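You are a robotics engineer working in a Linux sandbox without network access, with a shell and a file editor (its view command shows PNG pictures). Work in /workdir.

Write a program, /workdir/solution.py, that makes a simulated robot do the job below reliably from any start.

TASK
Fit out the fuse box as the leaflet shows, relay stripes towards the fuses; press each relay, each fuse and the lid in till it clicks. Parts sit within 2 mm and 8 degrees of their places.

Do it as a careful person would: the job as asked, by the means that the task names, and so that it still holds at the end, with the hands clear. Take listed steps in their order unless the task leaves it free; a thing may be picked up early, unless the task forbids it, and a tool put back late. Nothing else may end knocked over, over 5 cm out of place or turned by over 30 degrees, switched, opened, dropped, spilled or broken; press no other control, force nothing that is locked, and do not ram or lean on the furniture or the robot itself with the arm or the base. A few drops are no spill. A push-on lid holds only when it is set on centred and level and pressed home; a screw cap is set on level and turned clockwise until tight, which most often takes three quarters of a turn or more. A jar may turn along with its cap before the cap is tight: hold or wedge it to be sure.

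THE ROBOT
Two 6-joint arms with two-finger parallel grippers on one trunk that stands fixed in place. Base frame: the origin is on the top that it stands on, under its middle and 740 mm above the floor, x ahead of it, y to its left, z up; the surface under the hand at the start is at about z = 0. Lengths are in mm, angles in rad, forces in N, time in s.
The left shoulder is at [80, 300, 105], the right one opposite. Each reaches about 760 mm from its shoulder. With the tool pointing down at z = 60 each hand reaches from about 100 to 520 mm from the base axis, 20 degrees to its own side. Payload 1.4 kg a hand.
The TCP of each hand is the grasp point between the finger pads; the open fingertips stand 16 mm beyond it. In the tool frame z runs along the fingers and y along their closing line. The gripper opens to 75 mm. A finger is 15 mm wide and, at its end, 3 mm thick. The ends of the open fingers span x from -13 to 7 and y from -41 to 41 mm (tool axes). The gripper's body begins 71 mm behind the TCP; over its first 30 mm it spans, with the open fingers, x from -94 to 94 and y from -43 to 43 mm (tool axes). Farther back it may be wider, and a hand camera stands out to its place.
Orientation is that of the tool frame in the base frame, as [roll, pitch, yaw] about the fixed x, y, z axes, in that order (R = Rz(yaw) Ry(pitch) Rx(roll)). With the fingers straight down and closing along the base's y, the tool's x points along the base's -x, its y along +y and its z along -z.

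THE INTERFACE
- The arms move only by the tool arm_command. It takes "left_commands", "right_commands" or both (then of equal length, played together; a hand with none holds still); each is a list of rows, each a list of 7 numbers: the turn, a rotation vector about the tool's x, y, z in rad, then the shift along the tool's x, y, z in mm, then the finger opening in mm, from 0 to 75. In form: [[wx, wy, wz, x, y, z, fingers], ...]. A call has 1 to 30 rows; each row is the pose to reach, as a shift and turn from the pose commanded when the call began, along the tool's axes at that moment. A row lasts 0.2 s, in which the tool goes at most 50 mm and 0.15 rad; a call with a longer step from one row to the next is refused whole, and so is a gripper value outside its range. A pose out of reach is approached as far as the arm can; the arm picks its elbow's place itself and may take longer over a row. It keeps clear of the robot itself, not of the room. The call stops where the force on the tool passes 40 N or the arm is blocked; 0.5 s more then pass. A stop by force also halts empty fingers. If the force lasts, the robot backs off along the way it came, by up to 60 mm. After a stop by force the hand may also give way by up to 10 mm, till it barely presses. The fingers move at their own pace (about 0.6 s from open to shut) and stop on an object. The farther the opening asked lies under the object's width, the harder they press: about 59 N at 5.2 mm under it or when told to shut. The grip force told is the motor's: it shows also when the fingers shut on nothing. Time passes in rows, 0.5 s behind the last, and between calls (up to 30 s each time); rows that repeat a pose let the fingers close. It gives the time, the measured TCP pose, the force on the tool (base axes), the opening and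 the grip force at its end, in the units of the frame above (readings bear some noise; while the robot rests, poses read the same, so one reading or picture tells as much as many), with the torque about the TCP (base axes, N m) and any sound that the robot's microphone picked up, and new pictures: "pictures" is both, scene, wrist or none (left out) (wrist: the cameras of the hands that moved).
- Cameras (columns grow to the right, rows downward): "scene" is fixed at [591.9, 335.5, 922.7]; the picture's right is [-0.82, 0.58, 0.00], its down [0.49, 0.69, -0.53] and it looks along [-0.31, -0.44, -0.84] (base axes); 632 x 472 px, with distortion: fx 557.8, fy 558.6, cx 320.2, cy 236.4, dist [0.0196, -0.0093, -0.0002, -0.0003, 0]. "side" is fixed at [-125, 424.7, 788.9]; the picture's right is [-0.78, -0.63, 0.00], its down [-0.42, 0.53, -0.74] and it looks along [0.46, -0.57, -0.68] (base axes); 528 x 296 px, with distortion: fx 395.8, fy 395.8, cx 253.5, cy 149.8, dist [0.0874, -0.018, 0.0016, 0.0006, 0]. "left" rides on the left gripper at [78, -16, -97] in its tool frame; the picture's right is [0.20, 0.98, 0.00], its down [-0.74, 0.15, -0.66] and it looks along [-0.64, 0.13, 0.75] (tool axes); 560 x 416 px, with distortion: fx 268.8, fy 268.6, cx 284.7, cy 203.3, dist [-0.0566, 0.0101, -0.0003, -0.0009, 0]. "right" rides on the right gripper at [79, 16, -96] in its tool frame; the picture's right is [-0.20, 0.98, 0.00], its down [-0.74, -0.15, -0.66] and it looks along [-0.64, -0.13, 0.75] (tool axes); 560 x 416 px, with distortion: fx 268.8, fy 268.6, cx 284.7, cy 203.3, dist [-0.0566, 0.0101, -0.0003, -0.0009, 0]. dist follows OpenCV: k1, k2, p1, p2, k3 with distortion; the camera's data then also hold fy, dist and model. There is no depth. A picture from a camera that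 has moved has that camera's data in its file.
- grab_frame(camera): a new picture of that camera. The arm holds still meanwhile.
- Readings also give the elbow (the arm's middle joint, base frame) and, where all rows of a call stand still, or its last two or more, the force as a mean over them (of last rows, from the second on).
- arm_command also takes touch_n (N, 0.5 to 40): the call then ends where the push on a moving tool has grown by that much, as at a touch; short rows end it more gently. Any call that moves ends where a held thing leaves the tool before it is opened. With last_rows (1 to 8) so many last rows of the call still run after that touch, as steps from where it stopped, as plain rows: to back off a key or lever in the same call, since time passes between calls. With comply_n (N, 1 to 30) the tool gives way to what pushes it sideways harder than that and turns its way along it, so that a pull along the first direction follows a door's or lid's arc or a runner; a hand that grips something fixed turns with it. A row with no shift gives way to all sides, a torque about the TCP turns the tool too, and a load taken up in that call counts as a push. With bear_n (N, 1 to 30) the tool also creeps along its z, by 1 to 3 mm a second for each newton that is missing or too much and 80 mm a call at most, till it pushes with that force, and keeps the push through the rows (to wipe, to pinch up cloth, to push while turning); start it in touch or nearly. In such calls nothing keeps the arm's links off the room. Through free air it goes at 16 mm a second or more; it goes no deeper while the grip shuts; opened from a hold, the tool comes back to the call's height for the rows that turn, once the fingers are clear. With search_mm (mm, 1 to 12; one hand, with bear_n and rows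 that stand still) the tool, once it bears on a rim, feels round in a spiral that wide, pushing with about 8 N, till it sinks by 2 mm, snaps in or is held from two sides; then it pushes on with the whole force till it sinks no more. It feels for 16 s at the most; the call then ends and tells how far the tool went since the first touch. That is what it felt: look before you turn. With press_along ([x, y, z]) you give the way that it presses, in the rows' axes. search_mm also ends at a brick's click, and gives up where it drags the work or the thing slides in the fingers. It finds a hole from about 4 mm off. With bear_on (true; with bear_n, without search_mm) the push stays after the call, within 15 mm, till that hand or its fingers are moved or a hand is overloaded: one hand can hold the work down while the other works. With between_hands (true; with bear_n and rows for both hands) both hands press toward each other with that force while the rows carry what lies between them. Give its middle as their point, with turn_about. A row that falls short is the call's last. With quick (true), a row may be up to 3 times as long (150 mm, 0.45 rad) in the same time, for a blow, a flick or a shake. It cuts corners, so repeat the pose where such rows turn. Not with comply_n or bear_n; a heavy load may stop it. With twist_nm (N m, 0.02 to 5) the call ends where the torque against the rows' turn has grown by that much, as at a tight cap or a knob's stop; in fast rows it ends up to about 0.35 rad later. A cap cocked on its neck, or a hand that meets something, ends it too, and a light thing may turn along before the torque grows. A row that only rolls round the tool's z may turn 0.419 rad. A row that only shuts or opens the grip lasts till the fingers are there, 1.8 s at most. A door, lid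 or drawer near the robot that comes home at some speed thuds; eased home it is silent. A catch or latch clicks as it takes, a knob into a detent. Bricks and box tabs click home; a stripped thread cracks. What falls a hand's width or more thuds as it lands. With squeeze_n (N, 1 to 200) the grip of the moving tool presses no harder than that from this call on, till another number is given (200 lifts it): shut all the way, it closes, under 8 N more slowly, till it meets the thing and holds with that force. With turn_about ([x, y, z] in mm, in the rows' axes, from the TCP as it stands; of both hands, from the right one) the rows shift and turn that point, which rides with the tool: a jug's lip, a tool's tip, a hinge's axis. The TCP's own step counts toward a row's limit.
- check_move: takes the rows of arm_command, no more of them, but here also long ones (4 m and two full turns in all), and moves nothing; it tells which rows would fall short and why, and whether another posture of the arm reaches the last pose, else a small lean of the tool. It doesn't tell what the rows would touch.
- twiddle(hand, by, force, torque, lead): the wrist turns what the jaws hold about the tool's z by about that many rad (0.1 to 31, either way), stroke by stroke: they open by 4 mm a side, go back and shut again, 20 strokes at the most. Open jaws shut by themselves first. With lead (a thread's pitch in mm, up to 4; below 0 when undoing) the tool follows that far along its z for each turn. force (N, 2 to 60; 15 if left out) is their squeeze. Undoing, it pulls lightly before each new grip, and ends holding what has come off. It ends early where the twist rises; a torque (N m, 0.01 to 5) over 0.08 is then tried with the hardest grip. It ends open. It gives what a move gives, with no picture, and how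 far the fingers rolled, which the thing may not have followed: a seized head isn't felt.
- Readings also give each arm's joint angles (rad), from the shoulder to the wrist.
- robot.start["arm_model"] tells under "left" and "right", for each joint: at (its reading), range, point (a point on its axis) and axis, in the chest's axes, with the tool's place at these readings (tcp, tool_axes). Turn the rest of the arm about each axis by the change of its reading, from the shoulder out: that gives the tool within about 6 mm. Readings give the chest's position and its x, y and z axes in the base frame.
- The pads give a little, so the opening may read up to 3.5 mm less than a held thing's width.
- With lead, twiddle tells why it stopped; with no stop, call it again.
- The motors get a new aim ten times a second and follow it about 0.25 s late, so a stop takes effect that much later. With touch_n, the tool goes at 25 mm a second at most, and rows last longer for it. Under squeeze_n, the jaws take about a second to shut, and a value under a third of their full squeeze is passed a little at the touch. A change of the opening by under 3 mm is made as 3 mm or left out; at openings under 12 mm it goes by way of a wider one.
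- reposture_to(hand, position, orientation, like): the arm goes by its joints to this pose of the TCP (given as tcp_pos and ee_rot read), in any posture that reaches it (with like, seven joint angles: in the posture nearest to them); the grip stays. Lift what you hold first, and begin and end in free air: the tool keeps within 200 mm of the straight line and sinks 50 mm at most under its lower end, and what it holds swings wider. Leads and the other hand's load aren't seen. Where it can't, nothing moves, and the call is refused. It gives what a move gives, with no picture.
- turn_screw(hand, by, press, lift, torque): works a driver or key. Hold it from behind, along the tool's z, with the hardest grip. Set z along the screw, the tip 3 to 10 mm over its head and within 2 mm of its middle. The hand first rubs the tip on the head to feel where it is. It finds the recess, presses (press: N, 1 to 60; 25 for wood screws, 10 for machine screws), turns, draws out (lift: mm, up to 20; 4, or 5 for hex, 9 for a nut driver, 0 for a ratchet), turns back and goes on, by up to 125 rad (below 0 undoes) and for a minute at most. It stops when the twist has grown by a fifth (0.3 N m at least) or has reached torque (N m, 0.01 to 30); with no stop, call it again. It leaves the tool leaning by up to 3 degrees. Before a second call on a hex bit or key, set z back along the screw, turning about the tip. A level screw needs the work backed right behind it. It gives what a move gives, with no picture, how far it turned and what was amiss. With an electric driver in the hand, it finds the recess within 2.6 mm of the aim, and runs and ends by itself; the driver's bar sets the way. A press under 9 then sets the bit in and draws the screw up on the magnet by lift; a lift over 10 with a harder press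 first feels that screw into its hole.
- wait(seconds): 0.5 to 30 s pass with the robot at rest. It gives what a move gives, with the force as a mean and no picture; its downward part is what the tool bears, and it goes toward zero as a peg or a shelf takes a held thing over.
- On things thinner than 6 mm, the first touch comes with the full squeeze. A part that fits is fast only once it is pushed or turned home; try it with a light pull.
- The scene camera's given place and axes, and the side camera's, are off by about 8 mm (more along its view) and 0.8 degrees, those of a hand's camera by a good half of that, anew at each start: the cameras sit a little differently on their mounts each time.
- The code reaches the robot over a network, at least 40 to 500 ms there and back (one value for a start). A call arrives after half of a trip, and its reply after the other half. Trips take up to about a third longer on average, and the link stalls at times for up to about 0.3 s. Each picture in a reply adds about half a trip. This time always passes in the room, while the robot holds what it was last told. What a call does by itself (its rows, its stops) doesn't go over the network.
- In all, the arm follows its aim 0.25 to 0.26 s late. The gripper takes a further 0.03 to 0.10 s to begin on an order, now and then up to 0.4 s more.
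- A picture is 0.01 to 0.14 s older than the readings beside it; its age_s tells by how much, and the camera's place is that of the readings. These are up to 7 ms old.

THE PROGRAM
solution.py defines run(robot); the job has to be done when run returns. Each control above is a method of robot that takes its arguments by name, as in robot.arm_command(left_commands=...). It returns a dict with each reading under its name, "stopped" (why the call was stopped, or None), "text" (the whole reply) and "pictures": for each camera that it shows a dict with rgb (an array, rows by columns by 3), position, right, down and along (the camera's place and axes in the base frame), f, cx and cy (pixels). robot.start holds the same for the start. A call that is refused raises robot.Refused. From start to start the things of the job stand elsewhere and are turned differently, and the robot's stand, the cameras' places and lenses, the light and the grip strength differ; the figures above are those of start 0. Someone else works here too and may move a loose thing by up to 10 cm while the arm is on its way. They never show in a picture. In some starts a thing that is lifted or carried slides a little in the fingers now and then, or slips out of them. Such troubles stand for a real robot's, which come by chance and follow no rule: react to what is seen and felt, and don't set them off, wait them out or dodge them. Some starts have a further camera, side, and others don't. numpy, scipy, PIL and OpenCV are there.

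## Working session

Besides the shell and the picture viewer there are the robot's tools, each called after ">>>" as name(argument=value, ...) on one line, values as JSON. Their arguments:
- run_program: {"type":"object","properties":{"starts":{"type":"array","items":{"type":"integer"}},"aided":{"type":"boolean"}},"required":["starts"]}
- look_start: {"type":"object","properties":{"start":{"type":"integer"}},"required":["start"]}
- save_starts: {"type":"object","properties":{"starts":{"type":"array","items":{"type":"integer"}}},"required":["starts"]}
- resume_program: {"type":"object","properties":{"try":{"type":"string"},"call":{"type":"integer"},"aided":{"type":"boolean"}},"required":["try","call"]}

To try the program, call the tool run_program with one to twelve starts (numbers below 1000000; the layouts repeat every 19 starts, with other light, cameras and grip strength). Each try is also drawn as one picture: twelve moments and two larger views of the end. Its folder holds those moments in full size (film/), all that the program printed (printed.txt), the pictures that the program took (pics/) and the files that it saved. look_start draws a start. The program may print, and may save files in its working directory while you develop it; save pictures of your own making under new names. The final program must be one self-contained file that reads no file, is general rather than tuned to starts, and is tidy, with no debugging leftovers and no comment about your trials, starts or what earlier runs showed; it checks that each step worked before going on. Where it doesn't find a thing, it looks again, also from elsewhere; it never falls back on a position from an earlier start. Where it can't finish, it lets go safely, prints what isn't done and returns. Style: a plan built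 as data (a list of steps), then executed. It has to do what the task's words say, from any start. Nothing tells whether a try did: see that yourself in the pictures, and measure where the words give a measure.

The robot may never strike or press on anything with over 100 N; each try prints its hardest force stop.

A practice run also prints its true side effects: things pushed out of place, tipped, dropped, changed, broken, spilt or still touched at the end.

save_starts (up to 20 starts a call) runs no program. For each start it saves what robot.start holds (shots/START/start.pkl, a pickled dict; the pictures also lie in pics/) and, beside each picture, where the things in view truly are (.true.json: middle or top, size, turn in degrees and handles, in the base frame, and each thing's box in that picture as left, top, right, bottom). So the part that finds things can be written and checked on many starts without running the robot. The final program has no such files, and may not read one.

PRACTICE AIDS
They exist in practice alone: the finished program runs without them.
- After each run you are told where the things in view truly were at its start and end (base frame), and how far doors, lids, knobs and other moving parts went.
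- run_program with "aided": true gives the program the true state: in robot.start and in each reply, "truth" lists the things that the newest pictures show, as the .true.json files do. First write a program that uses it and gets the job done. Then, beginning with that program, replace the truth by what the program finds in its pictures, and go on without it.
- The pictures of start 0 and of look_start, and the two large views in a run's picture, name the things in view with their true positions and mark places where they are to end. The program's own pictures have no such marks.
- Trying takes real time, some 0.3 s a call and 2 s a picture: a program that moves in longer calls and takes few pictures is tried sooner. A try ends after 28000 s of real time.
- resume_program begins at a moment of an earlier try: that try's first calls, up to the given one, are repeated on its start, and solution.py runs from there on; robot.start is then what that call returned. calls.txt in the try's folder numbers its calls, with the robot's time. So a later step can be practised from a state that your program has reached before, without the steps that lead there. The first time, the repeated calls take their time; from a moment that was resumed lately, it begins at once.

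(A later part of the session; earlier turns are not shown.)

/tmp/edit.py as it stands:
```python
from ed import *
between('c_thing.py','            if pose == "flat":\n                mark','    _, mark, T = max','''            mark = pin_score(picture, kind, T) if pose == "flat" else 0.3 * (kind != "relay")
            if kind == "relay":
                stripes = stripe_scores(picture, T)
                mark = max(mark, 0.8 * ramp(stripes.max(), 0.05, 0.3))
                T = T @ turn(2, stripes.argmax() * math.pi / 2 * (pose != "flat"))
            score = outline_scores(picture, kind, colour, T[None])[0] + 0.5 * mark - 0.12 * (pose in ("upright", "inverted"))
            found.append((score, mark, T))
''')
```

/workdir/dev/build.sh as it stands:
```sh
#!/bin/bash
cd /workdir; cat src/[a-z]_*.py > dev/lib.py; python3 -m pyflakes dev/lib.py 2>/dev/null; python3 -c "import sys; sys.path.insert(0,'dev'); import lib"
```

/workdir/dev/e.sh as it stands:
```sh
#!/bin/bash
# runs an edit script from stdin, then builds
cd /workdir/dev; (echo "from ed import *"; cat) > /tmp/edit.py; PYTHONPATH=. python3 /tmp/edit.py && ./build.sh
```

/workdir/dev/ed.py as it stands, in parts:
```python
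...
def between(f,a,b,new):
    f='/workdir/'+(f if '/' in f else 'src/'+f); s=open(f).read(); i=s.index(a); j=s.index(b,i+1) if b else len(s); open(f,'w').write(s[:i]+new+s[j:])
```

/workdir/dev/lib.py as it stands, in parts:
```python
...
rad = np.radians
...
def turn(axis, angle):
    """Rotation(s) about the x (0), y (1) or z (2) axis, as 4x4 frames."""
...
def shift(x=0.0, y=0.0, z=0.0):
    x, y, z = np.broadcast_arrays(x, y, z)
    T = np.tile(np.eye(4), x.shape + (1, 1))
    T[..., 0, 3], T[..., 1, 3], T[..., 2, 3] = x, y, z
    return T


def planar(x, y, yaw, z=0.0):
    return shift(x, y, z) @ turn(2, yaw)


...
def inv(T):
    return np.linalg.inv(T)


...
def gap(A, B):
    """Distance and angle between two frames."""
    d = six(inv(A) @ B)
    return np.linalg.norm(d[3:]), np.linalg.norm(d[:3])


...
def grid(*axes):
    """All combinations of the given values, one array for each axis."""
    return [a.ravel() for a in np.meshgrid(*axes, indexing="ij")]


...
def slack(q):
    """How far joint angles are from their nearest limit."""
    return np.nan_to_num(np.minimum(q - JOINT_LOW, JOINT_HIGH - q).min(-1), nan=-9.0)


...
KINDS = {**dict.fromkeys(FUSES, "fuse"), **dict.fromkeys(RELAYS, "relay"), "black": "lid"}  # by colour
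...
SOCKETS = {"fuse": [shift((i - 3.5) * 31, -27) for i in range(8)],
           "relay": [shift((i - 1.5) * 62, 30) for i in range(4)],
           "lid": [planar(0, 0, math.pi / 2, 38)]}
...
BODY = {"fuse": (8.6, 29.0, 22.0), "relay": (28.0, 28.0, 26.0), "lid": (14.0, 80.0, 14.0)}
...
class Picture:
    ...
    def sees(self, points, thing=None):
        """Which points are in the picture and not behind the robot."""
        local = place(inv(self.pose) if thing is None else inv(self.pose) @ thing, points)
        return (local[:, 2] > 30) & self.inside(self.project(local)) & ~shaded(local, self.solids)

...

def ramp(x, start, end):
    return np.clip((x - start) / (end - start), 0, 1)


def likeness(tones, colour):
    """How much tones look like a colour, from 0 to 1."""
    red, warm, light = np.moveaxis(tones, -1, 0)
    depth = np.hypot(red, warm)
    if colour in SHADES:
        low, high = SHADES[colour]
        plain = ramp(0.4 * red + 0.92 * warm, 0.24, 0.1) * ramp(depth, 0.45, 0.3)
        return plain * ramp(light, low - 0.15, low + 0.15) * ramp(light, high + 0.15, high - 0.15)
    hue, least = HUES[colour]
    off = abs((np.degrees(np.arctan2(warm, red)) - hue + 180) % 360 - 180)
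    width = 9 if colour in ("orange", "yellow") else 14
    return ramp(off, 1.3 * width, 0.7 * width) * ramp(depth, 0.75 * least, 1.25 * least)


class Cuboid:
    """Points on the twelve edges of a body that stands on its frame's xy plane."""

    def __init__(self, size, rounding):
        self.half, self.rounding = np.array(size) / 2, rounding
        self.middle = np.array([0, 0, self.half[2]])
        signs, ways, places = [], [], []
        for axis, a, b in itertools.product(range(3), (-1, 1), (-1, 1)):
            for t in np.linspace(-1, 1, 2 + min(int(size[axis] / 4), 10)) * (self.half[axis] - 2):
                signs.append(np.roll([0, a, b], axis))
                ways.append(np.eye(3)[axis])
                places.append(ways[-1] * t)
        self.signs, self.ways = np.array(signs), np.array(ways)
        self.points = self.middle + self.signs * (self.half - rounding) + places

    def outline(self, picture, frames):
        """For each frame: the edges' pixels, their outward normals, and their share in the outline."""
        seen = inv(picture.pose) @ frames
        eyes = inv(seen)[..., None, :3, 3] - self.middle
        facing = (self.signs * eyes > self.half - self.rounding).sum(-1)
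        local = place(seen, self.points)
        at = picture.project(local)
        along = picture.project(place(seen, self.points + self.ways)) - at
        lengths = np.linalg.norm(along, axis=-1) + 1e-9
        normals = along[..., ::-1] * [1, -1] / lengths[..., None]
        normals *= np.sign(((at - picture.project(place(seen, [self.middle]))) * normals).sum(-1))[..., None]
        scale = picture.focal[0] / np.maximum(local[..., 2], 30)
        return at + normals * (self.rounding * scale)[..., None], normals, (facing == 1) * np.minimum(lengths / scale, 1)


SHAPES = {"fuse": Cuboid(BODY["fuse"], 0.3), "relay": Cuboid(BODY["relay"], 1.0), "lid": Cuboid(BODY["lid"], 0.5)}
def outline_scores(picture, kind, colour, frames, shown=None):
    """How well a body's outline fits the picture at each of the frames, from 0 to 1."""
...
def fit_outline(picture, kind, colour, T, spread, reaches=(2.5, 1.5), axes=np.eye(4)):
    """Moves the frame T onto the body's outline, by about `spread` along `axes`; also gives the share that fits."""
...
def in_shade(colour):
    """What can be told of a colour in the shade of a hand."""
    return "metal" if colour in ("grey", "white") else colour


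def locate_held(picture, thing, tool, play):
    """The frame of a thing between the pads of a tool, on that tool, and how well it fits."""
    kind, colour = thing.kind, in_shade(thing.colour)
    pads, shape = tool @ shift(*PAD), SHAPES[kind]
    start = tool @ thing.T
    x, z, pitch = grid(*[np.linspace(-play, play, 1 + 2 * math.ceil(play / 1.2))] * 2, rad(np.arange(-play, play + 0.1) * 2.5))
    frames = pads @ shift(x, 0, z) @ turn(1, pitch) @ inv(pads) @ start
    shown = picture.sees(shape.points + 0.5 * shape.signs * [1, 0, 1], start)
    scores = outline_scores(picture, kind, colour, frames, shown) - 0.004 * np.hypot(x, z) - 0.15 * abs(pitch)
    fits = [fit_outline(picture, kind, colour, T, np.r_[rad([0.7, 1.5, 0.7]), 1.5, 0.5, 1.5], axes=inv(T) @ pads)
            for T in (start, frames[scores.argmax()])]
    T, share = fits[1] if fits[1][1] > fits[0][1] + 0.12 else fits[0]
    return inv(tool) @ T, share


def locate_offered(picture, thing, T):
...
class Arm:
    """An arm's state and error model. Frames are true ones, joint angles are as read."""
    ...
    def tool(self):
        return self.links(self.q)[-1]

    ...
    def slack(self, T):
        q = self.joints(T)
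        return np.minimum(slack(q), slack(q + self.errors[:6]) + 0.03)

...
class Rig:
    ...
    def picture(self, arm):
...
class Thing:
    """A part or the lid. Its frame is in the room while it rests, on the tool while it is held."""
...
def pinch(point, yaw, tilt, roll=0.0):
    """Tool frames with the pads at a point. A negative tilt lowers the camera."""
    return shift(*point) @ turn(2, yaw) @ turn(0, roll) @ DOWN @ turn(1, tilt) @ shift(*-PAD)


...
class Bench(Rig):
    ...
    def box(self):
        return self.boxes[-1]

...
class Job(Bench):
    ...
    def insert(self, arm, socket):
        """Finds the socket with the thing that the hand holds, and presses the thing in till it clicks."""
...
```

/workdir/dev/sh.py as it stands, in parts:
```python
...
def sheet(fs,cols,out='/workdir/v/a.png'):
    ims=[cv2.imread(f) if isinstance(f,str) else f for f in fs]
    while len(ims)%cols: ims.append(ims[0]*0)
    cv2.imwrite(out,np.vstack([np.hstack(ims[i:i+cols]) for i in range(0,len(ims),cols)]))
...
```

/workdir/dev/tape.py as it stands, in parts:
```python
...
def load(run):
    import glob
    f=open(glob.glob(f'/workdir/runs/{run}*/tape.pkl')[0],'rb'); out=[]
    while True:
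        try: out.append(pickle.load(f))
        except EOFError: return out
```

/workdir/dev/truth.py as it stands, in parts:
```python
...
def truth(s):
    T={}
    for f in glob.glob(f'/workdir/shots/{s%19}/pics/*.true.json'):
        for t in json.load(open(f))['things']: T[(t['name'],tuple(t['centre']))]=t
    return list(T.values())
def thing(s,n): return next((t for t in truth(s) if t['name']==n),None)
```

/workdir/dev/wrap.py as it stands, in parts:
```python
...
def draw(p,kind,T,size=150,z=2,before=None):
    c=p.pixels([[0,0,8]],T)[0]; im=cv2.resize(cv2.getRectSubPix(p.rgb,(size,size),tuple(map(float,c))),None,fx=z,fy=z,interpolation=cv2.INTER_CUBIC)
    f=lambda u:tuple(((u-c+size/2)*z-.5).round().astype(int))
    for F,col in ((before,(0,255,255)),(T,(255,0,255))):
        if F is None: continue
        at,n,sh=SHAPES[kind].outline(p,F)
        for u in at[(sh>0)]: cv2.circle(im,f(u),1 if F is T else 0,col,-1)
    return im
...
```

```bash
cd /workdir; cat dev/wrap.py; cat dev/ed.py; cat dev/t_loc.py; cat dev/lg.sh dev/ins.sh; cat solution.py
```

```text
"""Runs the built program with logging, overlays and resumable states (dev only)."""
import os, sys, time, pickle, traceback, functools, json, re
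import numpy as np, cv2
import lib
from lib import *
np.set_printoptions(precision=1, suppress=True, linewidth=200)
class Tape:
    def __init__(s,robot,n=0,keep=True):
        s.robot=robot; s.start=robot.start; s.Refused=robot.Refused; s.n=n; s.f=open('tape.pkl','wb'); s.truth=robot.start.get('truth'); s.t=robot.start['time']; s.last=robot.start; s.keep=keep
    def __getattr__(s,name):
        def call(**kw):
            s.n+=1
            r=getattr(s.robot,name)(**kw); s.last=r; s.t=r.get('time',s.t)
            pickle.dump((s.n,name,kw,{k:v for k,v in r.items() if k!='pictures'}),s.f); s.f.flush()
            if r.get('truth'): s.truth=r['truth']
            if r.get('stopped') or r.get('heard'): log('   !!',name,'stopped:',r.get('stopped'),'heard:',r.get('heard'))
            for k in r:
                if 'out of reach' in k: log('   !!',k,r[k])
            if name=='check_move' and 'short' in r['text']: log('   !! check',r['text'][-130:])
            return r
        return call
G=dict(depth=0,tape=None,f=None,job=None)
def log(*a):
    t=G['tape']; print('%4d %6.1f %s'%(t.n,t.t,'  '*G['depth']),*a,file=G['f'],flush=True)
lib.log=log
def d6(T):
    x=six(T); return np.r_[np.degrees(x[:3]),x[3:]]
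def show(v):
    if isinstance(v,Arm): return v.name
    if isinstance(v,Thing): return '<%s %s z%s fit%.2f>'%(v.colour,v.middle,np.round(v.T[:3,2],1),v.fit)
    if isinstance(v,Grip): return '<grip %s w%.0f o%.0f ready%d s%.1f>'%(v.arm.name,v.width,v.opening,v.ready,v.score)
    if isinstance(v,Picture): return 'pic'
    if isinstance(v,np.ndarray): return str(d6(v)) if v.shape==(4,4) else str(v) if v.size<10 else 'arr'
    if isinstance(v,(list,tuple)): return '('+' '.join(map(show,v))+')' if len(v)<7 else 'list%d'%len(v)
    if isinstance(v,float): return '%.2f'%v
    return str(v)[:60]
def traced(name,f):
    @functools.wraps(f)
    def g(s,*a,**k):
        log(name,*map(show,a)); G['depth']+=1; c=time.process_time()
        try:
            r=f(s,*a,**k)
            if r is not None: log('->',show(r))
            return r
        except Trouble as e:
            if not getattr(e,'told',0): log('TROUBLE',e); e.told=1
            raise
        finally: G['depth']-=1
    return g
def draw(p,kind,T,size=150,z=2,before=None):
    c=p.pixels([[0,0,8]],T)[0]; im=cv2.resize(cv2.getRectSubPix(p.rgb,(size,size),tuple(map(float,c))),None,fx=z,fy=z,interpolation=cv2.INTER_CUBIC)
    f=lambda u:tuple(((u-c+size/2)*z-.5).round().astype(int))
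    for F,col in ((before,(0,255,255)),(T,(255,0,255))):
        if F is None: continue
        at,n,sh=SHAPES[kind].outline(p,F)
        for u in at[(sh>0)]: cv2.circle(im,f(u),1 if F is T else 0,col,-1)
    return im
def keep(tag,im,text=''):
    cv2.putText(im,'%d %s %s'%(G['tape'].n,tag,text),(2,12),0,.42,(255,255,0),1)
    cv2.imwrite('o/%04d_%s.jpg'%(G['tape'].n,tag),im[...,::-1],[1,92])
def true_near(colour,point):
    T=[t for t in (G['tape'].truth or []) if colour in t['name'] or (colour=='black' and 'lid' in t['name'])]
    if not T: return ''
    t=min(T,key=lambda t:np.linalg.norm(np.array(t['centre'])-point)); return 'true %s %s'%(t['name'],np.array(t['centre']))
def patch():
    held,offered,picture,follow=lib.locate_held,lib.locate_offered,Rig.picture,Job.follow
    def locate_held(p,thing,tool,play):
        T,s=held(p,thing,tool,play); pads=shift(*PAD)
        log('held',thing.colour,'play',play,'moved',d6(inv(pads)@T@inv(thing.T)@pads),'share %.2f'%s,'at',spot(tool@T,SHAPES[thing.kind].middle),true_near(thing.colour,tool[:3,3]))
        keep('held%d'%play,draw(p,thing.kind,tool@T,before=tool@thing.T),'%.2f'%s); dump('held',(p,thing.colour,thing.T,tool)); return T,s
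    def locate_offered(p,thing,T0):
        T,s=offered(p,thing,T0); log('offered moved',d6(inv(T0)@T),'share %.2f'%s,stripe_scores(p,T).round(2).tolist() if thing.kind=='relay' else '')
        keep('offer',draw(p,thing.kind,T,before=T0),'%.2f'%s); dump('offer',(p,thing.colour,T0)); return T,s
    def pic(s,arm):
        p=picture(s,arm); G['pic']=p; return p
    def fol(s,arm,thing):
        T0=thing.T
        try: follow(s,arm,thing)
        finally:
            log('follow moved',d6(inv(T0)@thing.T),show(thing),true_near(thing.colour,thing.middle)); keep('follow',draw(G['pic'],thing.kind,thing.T,before=T0)); dump('follow',(G['pic'],thing.colour,T0))
    send,sight,insert=Rig.send,Job.sight,Job.insert
    def snd(s,arm,path,*aa,**k):
        r=send(s,arm,path,*aa,**k)
        if G.get('seat') is not None and arm.load is not None:
            S=inv(G['seat']); a=d6(S@arm.tool@arm.load.T)
            log('at',a[3:],'deg',a[:3],'F',arm.force)
        return r
    def sgt(s,arm,socket):
        G['seat']=None; G['seat']=r=sight(s,arm,socket); dump('sight',(G['pic'],s.box,socket,arm.load.colour,arm.load.T,arm.tool)); return r
    feel=Job.feel
    def fl(s,arm,socket):
        old=G['seat']; G['seat']=r=feel(s,arm,socket); log('felt',(inv(r)@arm.tool@arm.load.T)[:3,3],'mouth moved',(inv(old)@r)[:3,3]); return r
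    Job.feel=fl
    lp=Job.loose_parts
    def loose(s,pictures,chart):
        r=lp(s,pictures,chart); dump('loose',(pictures,chart.corner,[(p.colour,p.T,p.fit) for p in r],s.holder,s.box,G['tape'].truth)); return r
    Job.loose_parts=loose
    def ins(s,arm,socket):
        try: return insert(s,arm,socket)
        finally: G['seat']=None
    Rig.send,Job.sight,Job.insert=snd,sgt,ins
    lib.locate_held,lib.locate_offered,Rig.picture,Job.follow=locate_held,locate_offered,pic,fol
    for name in TRACE:
        if hasattr(Job,name): setattr(Job,name,traced(name,getattr(Job,name)))
TRACE='face survey fit_camera calibrate view_box find_box look_around look_again take_stock inspect pick_out shut pick lay_down fetch in_the_way offer hand_over hover insert peck let_go fit close withdraw recover park'.split()
def bare(p):
    q=copy.copy(p); q.__dict__={k:v for k,v in p.__dict__.items() if k not in('free','raw_tones','tones','wood','arm')}; q.hand=getattr(getattr(p,'arm',None),'name',None); return q
def dump(tag,data):
    pickle.dump(tuple(bare(x) if isinstance(x,Picture) else [bare(y) for y in x] if isinstance(x,list) and x and isinstance(x[0],Picture) else x for x in data),open('d/%04d_%s.pkl'%(G['tape'].n,tag),'wb'))
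lib.dump=dump
def key(r): return '/workdir/states/%.2f_%.1f_%.1f.pkl'%(r['time'],r['left_tcp_pos'][0],r['right_tcp_pos'][1])
def save(job,k):
    t=job.robot
    if 'time' not in t.last: job.note(t.wait(seconds=0.5))
    job.robot=None
    pickle.dump((k,t.n,job),open(key(t.last),'wb')); pickle.dump((k,t.n,job),open('d/%04d_state%d.pkl'%(t.n,k),'wb')); job.robot=t
def main(robot,until=99,tries=None,only=None):
    os.makedirs('o',exist_ok=True); os.makedirs('d',exist_ok=True); G['f']=open('log.txt','w'); patch()
    if robot.start['time']>0:
        k0,n,job=pickle.load(open(key(robot.start),'rb')); G['tape']=job.robot=Tape(robot,n); job.note(robot.start)
        job.__dict__.setdefault('clicked',False)
        for p in job.parts+[job.lid]+job.seated:
            if p is not None: p.__dict__.setdefault('striped',p.kind!='relay')
        for part in job.seated: part.T=min(SOCKETS[part.kind],key=lambda S:gap(S,part.T)[0]) if part.kind!='lid' else part.T
    else:
        k0=0; G['tape']=Tape(robot); job=Job(G['tape'])
    if tries: lib.TRIES=tries
    try:
        for k,(name,step,arguments) in list(enumerate(PLAN))[k0:until]:
            if only and k and k not in only: continue
            if k: save(job,k)
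            log('=== STEP',k,name)
            if not attempt(job,name,getattr(Job,step.__name__),arguments): print('GAVE UP at',k,name,'call',G['tape'].n); break
            if k==0:
                for p in job.parts+[job.lid]: log('part',show(p))
        else:
            k+=1; save(job,k); print('reached',k,'call',G['tape'].n,'t %.0f cpu %.0f'%(G['tape'].t,time.process_time()))
    except Exception:
        print(traceback.format_exc()[-1500:])
def sub(f,a,b,n=1):
    f='/workdir/'+(f if '/' in f else 'src/'+f); s=open(f).read(); assert s.count(a)>=1,(f,a); open(f,'w').write(s.replace(a,b) if n==0 else s.replace(a,b,n))
def between(f,a,b,new):
    f='/workdir/'+(f if '/' in f else 'src/'+f); s=open(f).read(); i=s.index(a); j=s.index(b,i+1) if b else len(s); open(f,'w').write(s[:i]+new+s[j:])
import sys,pickle,glob; sys.path.insert(0,'/workdir/dev')
from lib import *
import lib,wrap,sh
np.set_printoptions(precision=2,suppress=True,linewidth=200)
ims=[];n=bad=0;low=0
for fn in sorted(sum([glob.glob(f'/workdir/runs/{r}*/d/*loose*') for r in sys.argv[1].split(',')],[])):
    pics,corner,found,holder,box,truth=pickle.load(open(fn,'rb'))
    if len(pics)>1: continue
    p=pics[0]
    for t in truth:
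        c,k=(t['name'].split()+[''])[:2]
        if k not in sys.argv[2].split(',') or t['name'].count(' ')>1 or t['centre'][2]>20: continue
        C=np.array(t['centre'],float)
        if np.abs(C[:2]-corner-140).max()>100 or not best_views([p],C): continue
        T,s=locate(p,k,c,np.r_[C[:2],0],('flat','upright') if k=='relay' else ('flat',),7.5)
        d=(spot(T,[0,0,(BODY[k][2]-PINS[k])/2])-C); n+=1
        ok=np.hypot(*d[:2])<4.8 and abs(T[2,2])<.5
        if not ok or s<0.5:
            bad+=(not ok) and s>0.45; low+=s<.5
            im=wrap.draw(p,k,T,100,2); a,b=(p.pixels([[0,0,8],[0,0,-14]],T)); cv2.line(im,(100,100),tuple((100+2*(b-a)).astype(int)),(255,255,0),1)
            cv2.putText(im,'%s %s %.2f %s'%(fn.split('/')[-3][-1:],fn.split('/')[-1][:4],s,'' if ok else 'BAD'),(2,12),0,.42,(255,0,0),1); ims.append((ok,im[...,::-1]))
print(n,'bad',bad,'low',low,len(ims)); ims=[i for _,i in sorted(ims,key=lambda e:e[0])]
if ims: sh.sheet(ims[:32],8)
#!/bin/bash
# lg.sh run [from] [to]: the log without the dull lines
cat /workdir/runs/$1*/log.txt | awk -v a=${2:-0} -v b=${3:-99999} '$1>=a && $1<=b' | grep -v -E ' (park|face) (left|right)| pick_out | fetch | fit ' | sed -E 's/ +/ /g'
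#!/bin/bash
# insert parts of a log
cat /workdir/runs/$1*/log.txt | awk -v a=${2:-0} -v b=${3:-99999} '$1>=a && $1<=b' | grep -E "STEP|insert| at \[.*deg|felt|!!|TROUBLE" | sed -E 's/ +/ /g; s/^ ?([0-9]+) [0-9.]+ /\1 /; s/arm_command stopped: None //' | cut -c1-${4:-130}
import sys
sys.path.insert(0,'/workdir/dev')
import wrap
def run(robot): wrap.main(robot,tries=3)
```

```bash
cd /workdir; cat runs/02[5-9]*/log.txt | grep '!!' | grep -v "heard: \(snap\|pop\|\['snap\)" | sed -E 's/^ *[0-9]+ +[0-9.]+ +//' | cut -c1-200 | sed -E 's/[0-9]+(\.[0-9]+)?/N/g' | sort | uniq -c | sort -rn | head -20; cat dev/truth.py | head -50; grep -n "force" runs/029_start0/log.txt | head
```

```text
      7 !! arm_command stopped: stopped in row N (right hand): the force on the tool passed its limit at N N (the readings are from after the stop); the commanded pose is now the measured one heard: None
      2 !! right hand out of reach, approached as far as the arm can row N (row N: joint N at its end (N is at the shoulder); short by N mm and N rad)
      1 !! arm_command stopped: stopped in row N (right hand): the held thing left the tool; the commanded pose is now the measured one heard: None
import json,glob
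def truth(s):
    T={}
    for f in glob.glob(f'/workdir/shots/{s%19}/pics/*.true.json'):
        for t in json.load(open(f))['things']: T[(t['name'],tuple(t['centre']))]=t
    return list(T.values())
def thing(s,n): return next((t for t in truth(s) if t['name']==n),None)
1002: 930 2056.9         !! arm_command stopped: stopped in row 4 (right hand): the force on the tool passed its limit at 40 N (the readings are from after the stop); the commanded pose is now the measured one heard: snap
```

```bash
cd /workdir; grep -l "left the tool" runs/0*/log.txt; f=$(grep -l "left the tool" runs/02*/log.txt | tail -1); grep -B12 -A8 "left the tool" $f | cut -c1-220; cat > dev/t_reach.py <<'E'
import sys; sys.path.insert(0,'/workdir/dev')
from lib import *
import truth
np.set_printoptions(precision=2,suppress=True,linewidth=200)
arm=Arm('right'); arm.q=np.zeros(6)
for s in range(19):
    T=truth.truth(s)
    b=[t for t in T if 'box' in t['name']]
    if s==0: print([t['name'] for t in T]); print(b[0])
E
python3 dev/t_reach.py
```

```text
runs/025_start1/log.txt
 163  300.2      at [  0.6  -0.4 -12.7] deg [-0.1 -0.1 -0.3] cmd [ -1.8  -4.7 -15.6] rows 24 F [-5.3 -4.5 24.3] 
 164  301.9      at [  0.5   0.3 -12.3] deg [-0.  -0.1 -0.2] cmd [-0.   0.7 -6. ] rows 5 F [-4.3 -3.  20.1] 
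 164  301.9      press right
 165  304.1        at [  0.5   0.4 -12.8] deg [-0.1  0.1 -0.3] cmd [ 0.   0.6 -6. ] rows 8 F [-3.1 -1.8 26.5] 25.0
 165  304.1        -> False
 166  305.4      at [  0.3   0.5 -11.6] deg [ 0.3 -0.9 -0.2] cmd [ 0.4  0.9 10.2] rows 3 F [-2.5 -1.9 15. ] 
 167  306.6      at [ -0.2   1.1 -10.5] deg [ 0.7 -2.3 -0.2] cmd [ 0.1  2.2 32. ] rows 3 F [-9.7 -4.   4.1] 
 168  307.8      at [-0.3  1.7 -9. ] deg [ 1.2 -4.1 -0.3] cmd [-0.3  3.9 52.8] rows 3 F [-9.  -4.  -2.3] 
 168  307.8      TROUBLE the grey relay doesn't go in
 168  307.8  recover
 169  308.6    lay_down right
 169  308.6      park left
 170  311.1         !! arm_command stopped: stopped in row 9 (right hand): the held thing left the tool; the commanded pose is now the measured one heard: None
 170  311.1      TROUBLE stopped on the way: stopped in row 9 (right hand): the held thing left the tool; the commanded pose is now the measured one
 170  311.1  recover
 170  311.1  fit grey 1
 170  311.1    fetch grey
 170  311.1      pick_out grey
 170  311.1        inspect <grey [519.8 211.   13.9] z[0.5 0.8 0. ] fit0.83>
 170  311.1          park right
 173  316.6          face left [519.8 211.   13.9] (170 200 240) 20 ()
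 176  320.4          -> <grey [519.4 207.5  13.8] z[ 0.5  0.8 -0. ] fit0.77>
['fuse box', 'red fuse', 'yellow fuse', 'green fuse', 'blue fuse', 'yellow fuse', 'orange fuse', 'green fuse', 'red fuse', 'grey relay', 'white relay', 'grey relay', 'teal relay', 'clear lid', 'lid board', 'black plug']
{'name': 'fuse box', 'centre': [310.0, -190.0, 25.0], 'size': [300.0, 136.0, 50.0], 'yaw': -90.0, 'tilt': 0, 'foot_top_z': [0.0, 50.0]}
```

```bash
cd /workdir; cat > dev/t_reach.py <<'E'
import sys; sys.path.insert(0,'/workdir/dev')
from lib import *
import truth
np.set_printoptions(precision=2,suppress=True,linewidth=200)
arm=Arm('right'); arm.q=np.zeros(6)
for s in range(19):
    b=truth.thing(s,'fuse box'); box=planar(*b['centre'][:2],rad(b['yaw']),50)
    out=[]
    for zs,tilts in (((-8,50),[-30,-25,-20,-15,-10,0,10]),((-8,68),[-30,-25,-20,-15,-10,0,10]),((-8,68),range(-40,31,5)),((-8,45),range(-40,31,5))):
      worst=(9,)
      for kind in('fuse','relay'):
        for i,S in enumerate(SOCKETS[kind]):
          for closing in range(1+(kind=='relay')):
            yaw,tilt=grid(rad(np.array([90,270])-90*closing),rad(list(tilts)))
            g=pinch([0,0,BODY[kind][2]-9],yaw,tilt)
            r=np.min([arm.slack(shift(z=z)@box@S@g) for z in zs],0)
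            if r.max()<worst[0]: worst=(round(r.max(),2),kind[0]+str(i),int(round(np.degrees(tilt[r.argmax()]))))
      out.append(worst)
    l=truth.thing(s,'clear lid'); L=planar(*l['centre'][:2],rad(l['yaw']+90),57)
    class R: right=arm
    R.box=box
    yaw, tilt, way = grid(rad([90, 270]), rad(np.arange(-30, 31, 5)), rad([0, 180]))
    grips = pinch([0, 0, 6], yaw, tilt); seats = SOCKETS["lid"][0] @ turn(2, way)
    reach = np.min([arm.slack(shift(z=z) @ T @ grips) for T in (L, box @ seats) for z in (-8, 65)], 0)
    print(s,b['centre'][:2],b['yaw'],*out,'lid',l['centre'],l['yaw'],l['size'][:2],round(reach.max(),2),np.degrees(tilt[reach.argmax()]).round())
E
python3 dev/t_reach.py | sed 's/np.float64//g'
```

```text
0 [310.0, -190.0] -90.0 ((0.21), 'r3', 10) ((0.13), 'r3', 10) ((0.13), 'r3', 10) ((0.23), 'r3', 5) lid [309.0, -490.0, 40.0] 156.0 [270.0, 120.0] 0.17 -30.0
1 [356.0, -124.0] -174.0 ((0.15), 'r0', -30) ((0.07), 'r0', -30) ((0.15), 'r0', 30) ((0.24), 'r0', 30) lid [309.0, -408.0, 40.0] 153.0 [270.0, 120.0] 0.55 -30.0
2 [329.0, -57.0] -19.0 ((0.22), 'r0', -30) ((0.15), 'r0', -30) ((0.19), 'r0', 30) ((0.28), 'r0', 30) lid [309.0, -302.0, 40.0] 162.0 [270.0, 120.0] 0.23 -30.0
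3 [310.0, -40.0] -90.0 ((0.37), 'f0', -30) ((0.29), 'f0', -30) ((0.43), 'f0', -40) ((0.52), 'f0', -40) lid [312.0, -367.0, 40.0] 142.0 [270.0, 120.0] 0.41 -30.0
4 [310.0, -90.0] -90.0 ((0.34), 'r3', -30) ((0.27), 'r3', -30) ((0.29), 'r3', -40) ((0.38), 'r3', -40) lid [350.0, -360.0, 40.0] 173.0 [270.0, 120.0] 0.36 -30.0
5 [214.0, -206.0] 81.0 ((0.04), 'r0', 0) ((-0.03), 'r0', 0) ((-0.03), 'r0', -5) ((0.06), 'r0', -5) lid [311.0, -519.0, 40.0] 33.0 [270.0, 120.0] 0.16 -30.0
6 [225.0, -87.0] 10.0 ((0.33), 'r0', -30) ((0.26), 'r0', -30) ((0.26), 'r0', -35) ((0.35), 'r0', -35) lid [291.0, -381.0, 40.0] -55.0 [270.0, 120.0] 0.39 -30.0
7 [280.0, -140.0] 18.0 ((0.18), 'f7', 10) ((0.11), 'f7', 10) ((0.11), 'f0', -15) ((0.19), 'f0', -15) lid [328.0, -420.0, 40.0] -140.0 [270.0, 120.0] 0.33 -30.0
8 [271.0, -108.0] 173.0 ((0.28), 'r3', -30) ((0.21), 'r3', -30) ((0.21), 'r3', -30) ((0.3), 'r3', -30) lid [324.0, -393.0, 40.0] 170.0 [270.0, 120.0] 0.35 -30.0
9 [316.0, -101.0] -178.0 ((0.32), 'r0', -30) ((0.25), 'r0', -30) ((0.32), 'r0', -40) ((0.41), 'r0', -40) lid [320.0, -457.0, 40.0] -51.0 [270.0, 120.0] 0.48 -30.0
10 [310.0, -140.0] -90.0 ((0.25), 'r3', -25) ((0.17), 'r3', -25) ((0.19), 'r3', 25) ((0.28), 'r3', 25) lid [319.0, -465.0, 40.0] -52.0 [270.0, 120.0] 0.28 -30.0
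11 [308.0, -114.0] -27.0 ((0.21), 'r0', 10) ((0.14), 'r0', 10) ((0.15), 'r0', 20) ((0.24), 'r0', 20) lid [321.0, -425.0, 40.0] 135.0 [270.0, 120.0] 0.22 -30.0
12 [288.0, -168.0] -163.0 ((0.14), 'r3', -10) ((0.07), 'r3', -10) ((0.07), 'r3', -5) ((0.16), 'r3', -5) lid [319.0, -451.0, 40.0] 50.0 [270.0, 120.0] 0.18 -20.0
13 [341.0, -75.0] -90.0 ((0.35), 'r3', -30) ((0.27), 'r3', -30) ((0.31), 'r3', -40) ((0.41), 'r3', -40) lid [351.0, -390.0, 40.0] 13.0 [270.0, 120.0] 0.34 -30.0
14 [336.0, -155.0] 14.0 ((0.08), 'f7', 10) ((0.0), 'f7', 10) ((0.02), 'f7', 25) ((0.12), 'f7', 25) lid [382.0, -424.0, 40.0] 70.0 [270.0, 120.0] 0.11 -10.0
15 [281.0, -98.0] -6.0 ((0.33), 'r0', -30) ((0.26), 'r0', -30) ((0.27), 'r0', -40) ((0.36), 'r0', -40) lid [334.0, -430.0, 40.0] 65.0 [270.0, 120.0] 0.13 -10.0
16 [260.0, -40.0] -90.0 ((0.33), 'f0', -30) ((0.25), 'f0', -30) ((0.34), 'f0', -40) ((0.43), 'f0', -40) lid [271.0, -337.0, 40.0] -5.0 [270.0, 120.0] 0.46 -30.0
17 [347.0, -121.0] -163.0 ((0.05), 'r0', 10) ((-0.04), 'r0', 10) ((-0.0), 'r0', 30) ((0.1), 'r0', 30) lid [339.0, -408.0, 40.0] -95.0 [270.0, 120.0] 0.23 -30.0
18 [270.0, -60.0] -40.0 ((0.17), 'r1', 10) ((0.09), 'r1', 10) ((0.09), 'r1', 10) ((0.19), 'r1', 10) lid [311.0, -355.0, 40.0] 155.0 [270.0, 120.0] 0.01 5.0
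```

```bash
cd /workdir; dev/e.sh <<'E'
between('c_thing.py','HUES = ','def ramp','''FLAT = np.float32([0.05, 0.15, 0])  # the tones that all colours fade to in shade and glare
# Each colour's hue and its spread in degrees, and its least depth.
HUES = {"red": (31, 14, 0.4), "orange": (67, 9, 0.62), "yellow": (85, 9, 0.6),
        "green": (173, 20, 0.25), "teal": (213, 14, 0.25), "blue": (245, 14, 0.45)}
# The range of lightness of what has no hue.
SHADES = {"black": (-9, -0.45), "grey": (-1.0, 0.35), "white": (0.1, 9), "metal": (-9, 9), "dim": (-9, 9)}


''')
between('c_thing.py','    red, warm, light = np.moveaxis(tones, -1, 0)','class Cuboid','''    if colour in SHADES:
        red, warm, light = np.moveaxis(tones, -1, 0)
        low, high = SHADES[colour]
        plain = ramp(0.4 * red + 0.92 * warm, 0.24, 0.1) * ramp(np.hypot(red, warm), 0.45, 0.3)
        plain = 0.35 + 0.65 * plain if colour == "dim" else plain
        return plain * ramp(light, low - 0.15, low + 0.15) * ramp(light, high + 0.15, high - 0.15)
    red, warm, _ = np.moveaxis(tones - FLAT, -1, 0)
    hue, width, least = HUES[colour]
    off = abs((np.degrees(np.arctan2(warm, red)) - hue + 180) % 360 - 180)
    return ramp(off, 1.3 * width, 0.7 * width) * ramp(np.hypot(red, warm), 0.75 * least, 1.25 * least)


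''')
sub('c_thing.py','return "metal" if colour in ("grey", "white") else colour','return "dim" if colour in ("grey", "white") else colour')
between('c_thing.py','def locate_held','def locate_offered','''def locate_held(picture, thing, tool, play):
    """The frame on a tool of a thing that may have slid between its pads, and how well it fits."""
    kind, colour, shape = thing.kind, in_shade(thing.colour), SHAPES[thing.kind]
    start = tool @ thing.T
    ray = (inv(tool) @ picture.pose)[:3, 3] - thing.middle
    x, z = grid(*[np.linspace(-play, play, 1 + 2 * math.ceil(play / 0.8))] * 2)
    frames = tool @ shift(x, 0, z) @ thing.T
    shown = picture.sees(shape.points + 0.5 * shape.signs * [1, 0, 1], start)
    costs = 0.004 * np.hypot(x, z) + 0.016 * abs(x * ray[0] + z * ray[2]) / np.linalg.norm(ray)
    T = frames[(outline_scores(picture, kind, colour, frames, shown) - costs).argmax()]
    T, share = fit_outline(picture, kind, colour, T, [1e-4, 1e-4, 1e-4, 1.2, 0.4, 1.2], axes=inv(T) @ tool)
    return inv(tool) @ T, share


''')
E
cat > dev/t_held.py <<'E'
import sys,pickle,glob; sys.path.insert(0,'/workdir/dev')
from lib import *
import lib,wrap,sh
np.set_printoptions(precision=1,suppress=True,linewidth=200)
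ims=[]; S=[]
for run in sorted(sum([glob.glob(f'/workdir/runs/{r}*') for r in sys.argv[1].split(',')],[])):
    import re
    shuts=[int(l.split()[0]) for l in open(run+'/log.txt') if re.search(r' shut (left|right)',l)]
    last=None;k0=None;prev=None
    for fn in sorted(glob.glob(run+'/d/*held*')):
        n=int(fn.split('/')[-1][:4]); p,colour,T,tool=pickle.load(open(fn,'rb'))
        k=max([s for s in shuts if s<n],default=-1)
        if k!=k0: k0=k; th=Thing(colour,T); T0=T; cnt=0
        else:
            # follow relabelling turns
            q=np.argmin([gap(th.T@turn(2,j*math.pi/2),T)[1] for j in range(4)]); th.T=th.T@turn(2,q*math.pi/2); T0=T0@turn(2,q*math.pi/2)
        cnt+=1
        if cnt>4: continue
        A,s=locate_held(p,th,tool,3); B,s2=locate_held(p,th,tool,9)
        S.append((colour,p.hand,s,s2,*(A[:3,3]-T0[:3,3]),*(B[:3,3]-T0[:3,3])))
        if s<0.55 or np.linalg.norm((B-A)[:3,3])>1.5 or np.linalg.norm((A-T0)[:3,3])>3:
            print(run[-6:],n,colour,p.hand,cnt,'%.2f %.2f'%(s,s2),A[:3,3]-T0[:3,3],B[:3,3]-T0[:3,3])
            im=wrap.draw(p,th.kind,tool@A,before=tool@T0); cv2.putText(im,'%s %d %.2f'%(run[-1],n,s),(2,12),0,.42,(255,255,0),1); ims.append(im[...,::-1])
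        if s>0.35: th.T=A
for c in KINDS:
    for h in('left','right'):
        a=np.array([s[2:] for s in S if s[:2]==(c,h)])
        if len(a): print(c,h,len(a),'share min %.2f med %.2f'%(a[:,0].min(),np.median(a[:,0])),'mean',a[:,2:5].mean(0),'sd',a[:,2:5].std(0))
if ims: sh.sheet(ims[:24],6)
E
python3 dev/t_held.py 029
```

```text
start0 397 red left 1 0.54 0.54 [ 0.8  0.2 -0.8] [ 0.8  0.2 -0.8]
start0 514 green right 1 0.71 0.73 [-3.3  0.2  3.3] [-3.6  0.1  3.6]
start0 516 green right 2 0.45 0.45 [-3.4  0.5  3.4] [-3.4  0.5  3.4]
start0 521 green right 4 0.82 0.82 [-2.5  0.4  2. ] [-2.5  0.4  2. ]
start0 546 blue right 1 1.00 1.00 [-2.7 -0.2  3.1] [-3.1 -0.3  3.7]
start0 580 blue right 1 0.52 0.52 [-0.5  0.2 -2.5] [-0.5  0.2 -2.5]
start0 582 blue right 2 0.42 0.42 [-0.  -0.1 -2.7] [-0.  -0.1 -2.7]
start0 584 blue right 3 0.51 0.51 [-0.4  0.2 -2.3] [-0.4  0.2 -2.3]
start0 719 blue left 2 0.71 0.71 [-1.   0.   3.2] [-1.   0.   3.2]
start0 730 blue right 1 0.66 0.66 [-1.8  0.2  3.7] [-1.8  0.2  3.7]
start0 732 blue right 2 0.74 0.74 [-1.7  0.1  3.6] [-1.7  0.1  3.6]
start0 734 blue right 3 0.77 0.77 [-1.6  0.1  3.6] [-1.6  0.1  3.6]
start0 737 blue right 4 0.74 0.74 [-1.7  0.   3.8] [-1.7  0.   3.8]
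start0 760 yellow left 1 0.43 0.56 [ 1.3 -0.1  0.1] [-4.8 -0.1 -4.6]
start0 824 orange left 2 0.54 0.54 [-0.6  0.1  2.1] [-0.6  0.1  2.1]
start0 835 orange right 1 0.56 0.63 [-2.9  0.1 -0.7] [-3.8  0.1  1.4]
start0 838 orange right 2 0.75 0.75 [-3.7  0.1  1.5] [-3.7  0.1  1.5]
start0 840 orange right 3 0.80 0.80 [-3.7  0.1  1.6] [-3.7  0.1  1.6]
start0 843 orange right 4 0.93 0.93 [-3.5 -0.4  1.3] [-3.5 -0.4  1.3]
start1 107 grey left 2 0.52 0.52 [-1.4  0.2  0.5] [-1.4  0.2  0.5]
start1 131 grey right 3 0.49 0.49 [-4.8  0.1  1.6] [-4.8  0.1  1.6]
start1 134 grey right 4 0.39 0.39 [-8.2  0.2 -0.9] [-8.5  0.2 -0.6]
start1 471 grey right 4 0.77 0.59 [-2.4 -0.1 -0.1] [-6.  -0.4 -4.8]
start1 517 teal right 1 0.37 0.63 [-3.1 -0.1 -1.8] [-4.8 -0.2 -3.3]
start1 610 red right 1 0.47 0.47 [-0.9  0.3  2.2] [-0.9  0.3  2.2]
start1 614 red right 3 0.44 0.44 [-0.2  0.1  1.2] [-0.2  0.1  1.2]
start1 617 red right 4 0.49 0.49 [-0.8  0.7  2.2] [-0.8  0.7  2.2]
start1 686 red left 1 0.45 0.45 [-0.5 -0.1 -0. ] [-0.5 -0.1 -0. ]
start1 689 red left 2 0.51 0.51 [-0.7  0.1  0.5] [-0.7  0.1  0.5]
start1 702 red right 2 0.53 0.53 [-0.5 -1.3 -0.1] [-0.5 -1.3 -0.1]
start1 704 red right 3 0.48 0.48 [-2.1 -1.3  2.6] [-2.1 -1.3  2.6]
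start1 707 red right 4 0.53 0.53 [-3.2 -1.8  5. ] [-3.2 -1.8  5. ]
start1 732 yellow left 2 0.34 0.34 [-0.4  0.3  0.4] [-0.4  0.3  0.4]
start1 745 yellow right 2 0.40 0.40 [-1.6  0.2 -2.4] [-1.6  0.2 -2.4]
start1 750 yellow right 4 0.47 0.47 [-1.5  0.1 -2.5] [-1.5  0.1 -2.5]
start3 301 grey left 1 0.54 0.54 [0.3 0.2 0.2] [0.3 0.2 0.2]
start3 442 red right 1 0.58 0.58 [-2.6  0.   3.4] [-3.3 -0.1  4.4]
start3 445 red right 2 0.58 0.58 [-2.8  0.3  3.9] [-2.8  0.3  3.9]
start3 447 red right 3 0.68 0.68 [-2.7  0.3  3.8] [-2.7  0.3  3.8]
start3 450 red right 4 0.73 0.73 [-2.6  0.3  3.6] [-2.6  0.3  3.6]
start3 530 green left 1 0.74 0.74 [3.5 0.6 2.4] [3.5 0.6 2.4]
start3 565 green right 1 0.70 0.64 [1.4 0.3 1.9] [-0.3  0.   5.1]
start3 567 green right 2 0.29 0.29 [2.1 0.7 1.7] [2.1 0.7 1.7]
start3 620 green left 1 0.69 0.63 [-2.1  0.2  3.1] [-3.9  0.5  5.2]
start3 648 green right 1 0.46 0.46 [-0.1 -0.   3.1] [-1.6 -0.2  6. ]
start3 650 green right 2 0.63 0.63 [0.4 1.  4.4] [0.4 1.  4.4]
start3 652 green right 3 0.86 0.86 [-0.1  0.5  3.7] [-0.1  0.5  3.7]
red left 8 share min 0.45 med 0.61 mean [0.2 0.1 0.1] sd [0.5 0.1 0.8]
red right 16 share min 0.44 med 0.58 mean [-1.8 -0.2  1.8] sd [1.2 0.7 1.9]
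yellow left 8 share min 0.34 med 0.66 mean [-0.1  0.1  0.7] sd [0.8 0.1 0.8]
yellow right 16 share min 0.40 med 0.71 mean [-1.5  0.2 -0.9] sd [0.2 0.1 1. ]
green left 9 share min 0.56 med 0.67 mean [0.  0.1 1.1] sd [1.4 0.2 1. ]
green right 12 share min 0.29 med 0.67 mean [-0.4  0.4  2.7] sd [1.9 0.2 0.9]
blue left 4 share min 0.59 med 0.72 mean [-0.1  0.1  1.2] sd [0.6 0.  1.5]
blue right 9 share min 0.42 med 0.66 mean [-1.2  0.1  1. ] sd [0.9 0.1 2.9]
orange left 3 share min 0.54 med 0.55 mean [0.2 0.1 0.6] sd [0.5 0.1 1.1]
orange right 4 share min 0.56 med 0.78 mean [-3.5 -0.   0.9] sd [0.3 0.2 0.9]
grey left 20 share min 0.52 med 0.72 mean [-0.2  0.2  0.1] sd [0.7 0.1 0.6]
grey right 29 share min 0.39 med 0.82 mean [-1.5 -0.1  0. ] sd [1.6 0.2 1.2]
white left 16 share min 0.57 med 0.81 mean [-0.2  0.2 -0.3] sd [0.6 0.3 0.6]
white right 20 share min 0.61 med 0.91 mean [-0.5  0.  -0.3] sd [0.9 0.2 1.1]
teal left 10 share min 0.65 med 0.77 mean [-0.3  0.1 -0. ] sd [0.7 0.2 0.2]
teal right 13 share min 0.37 med 0.89 mean [-0.9 -0.1 -0.2] sd [1.  0.2 0.7]
```

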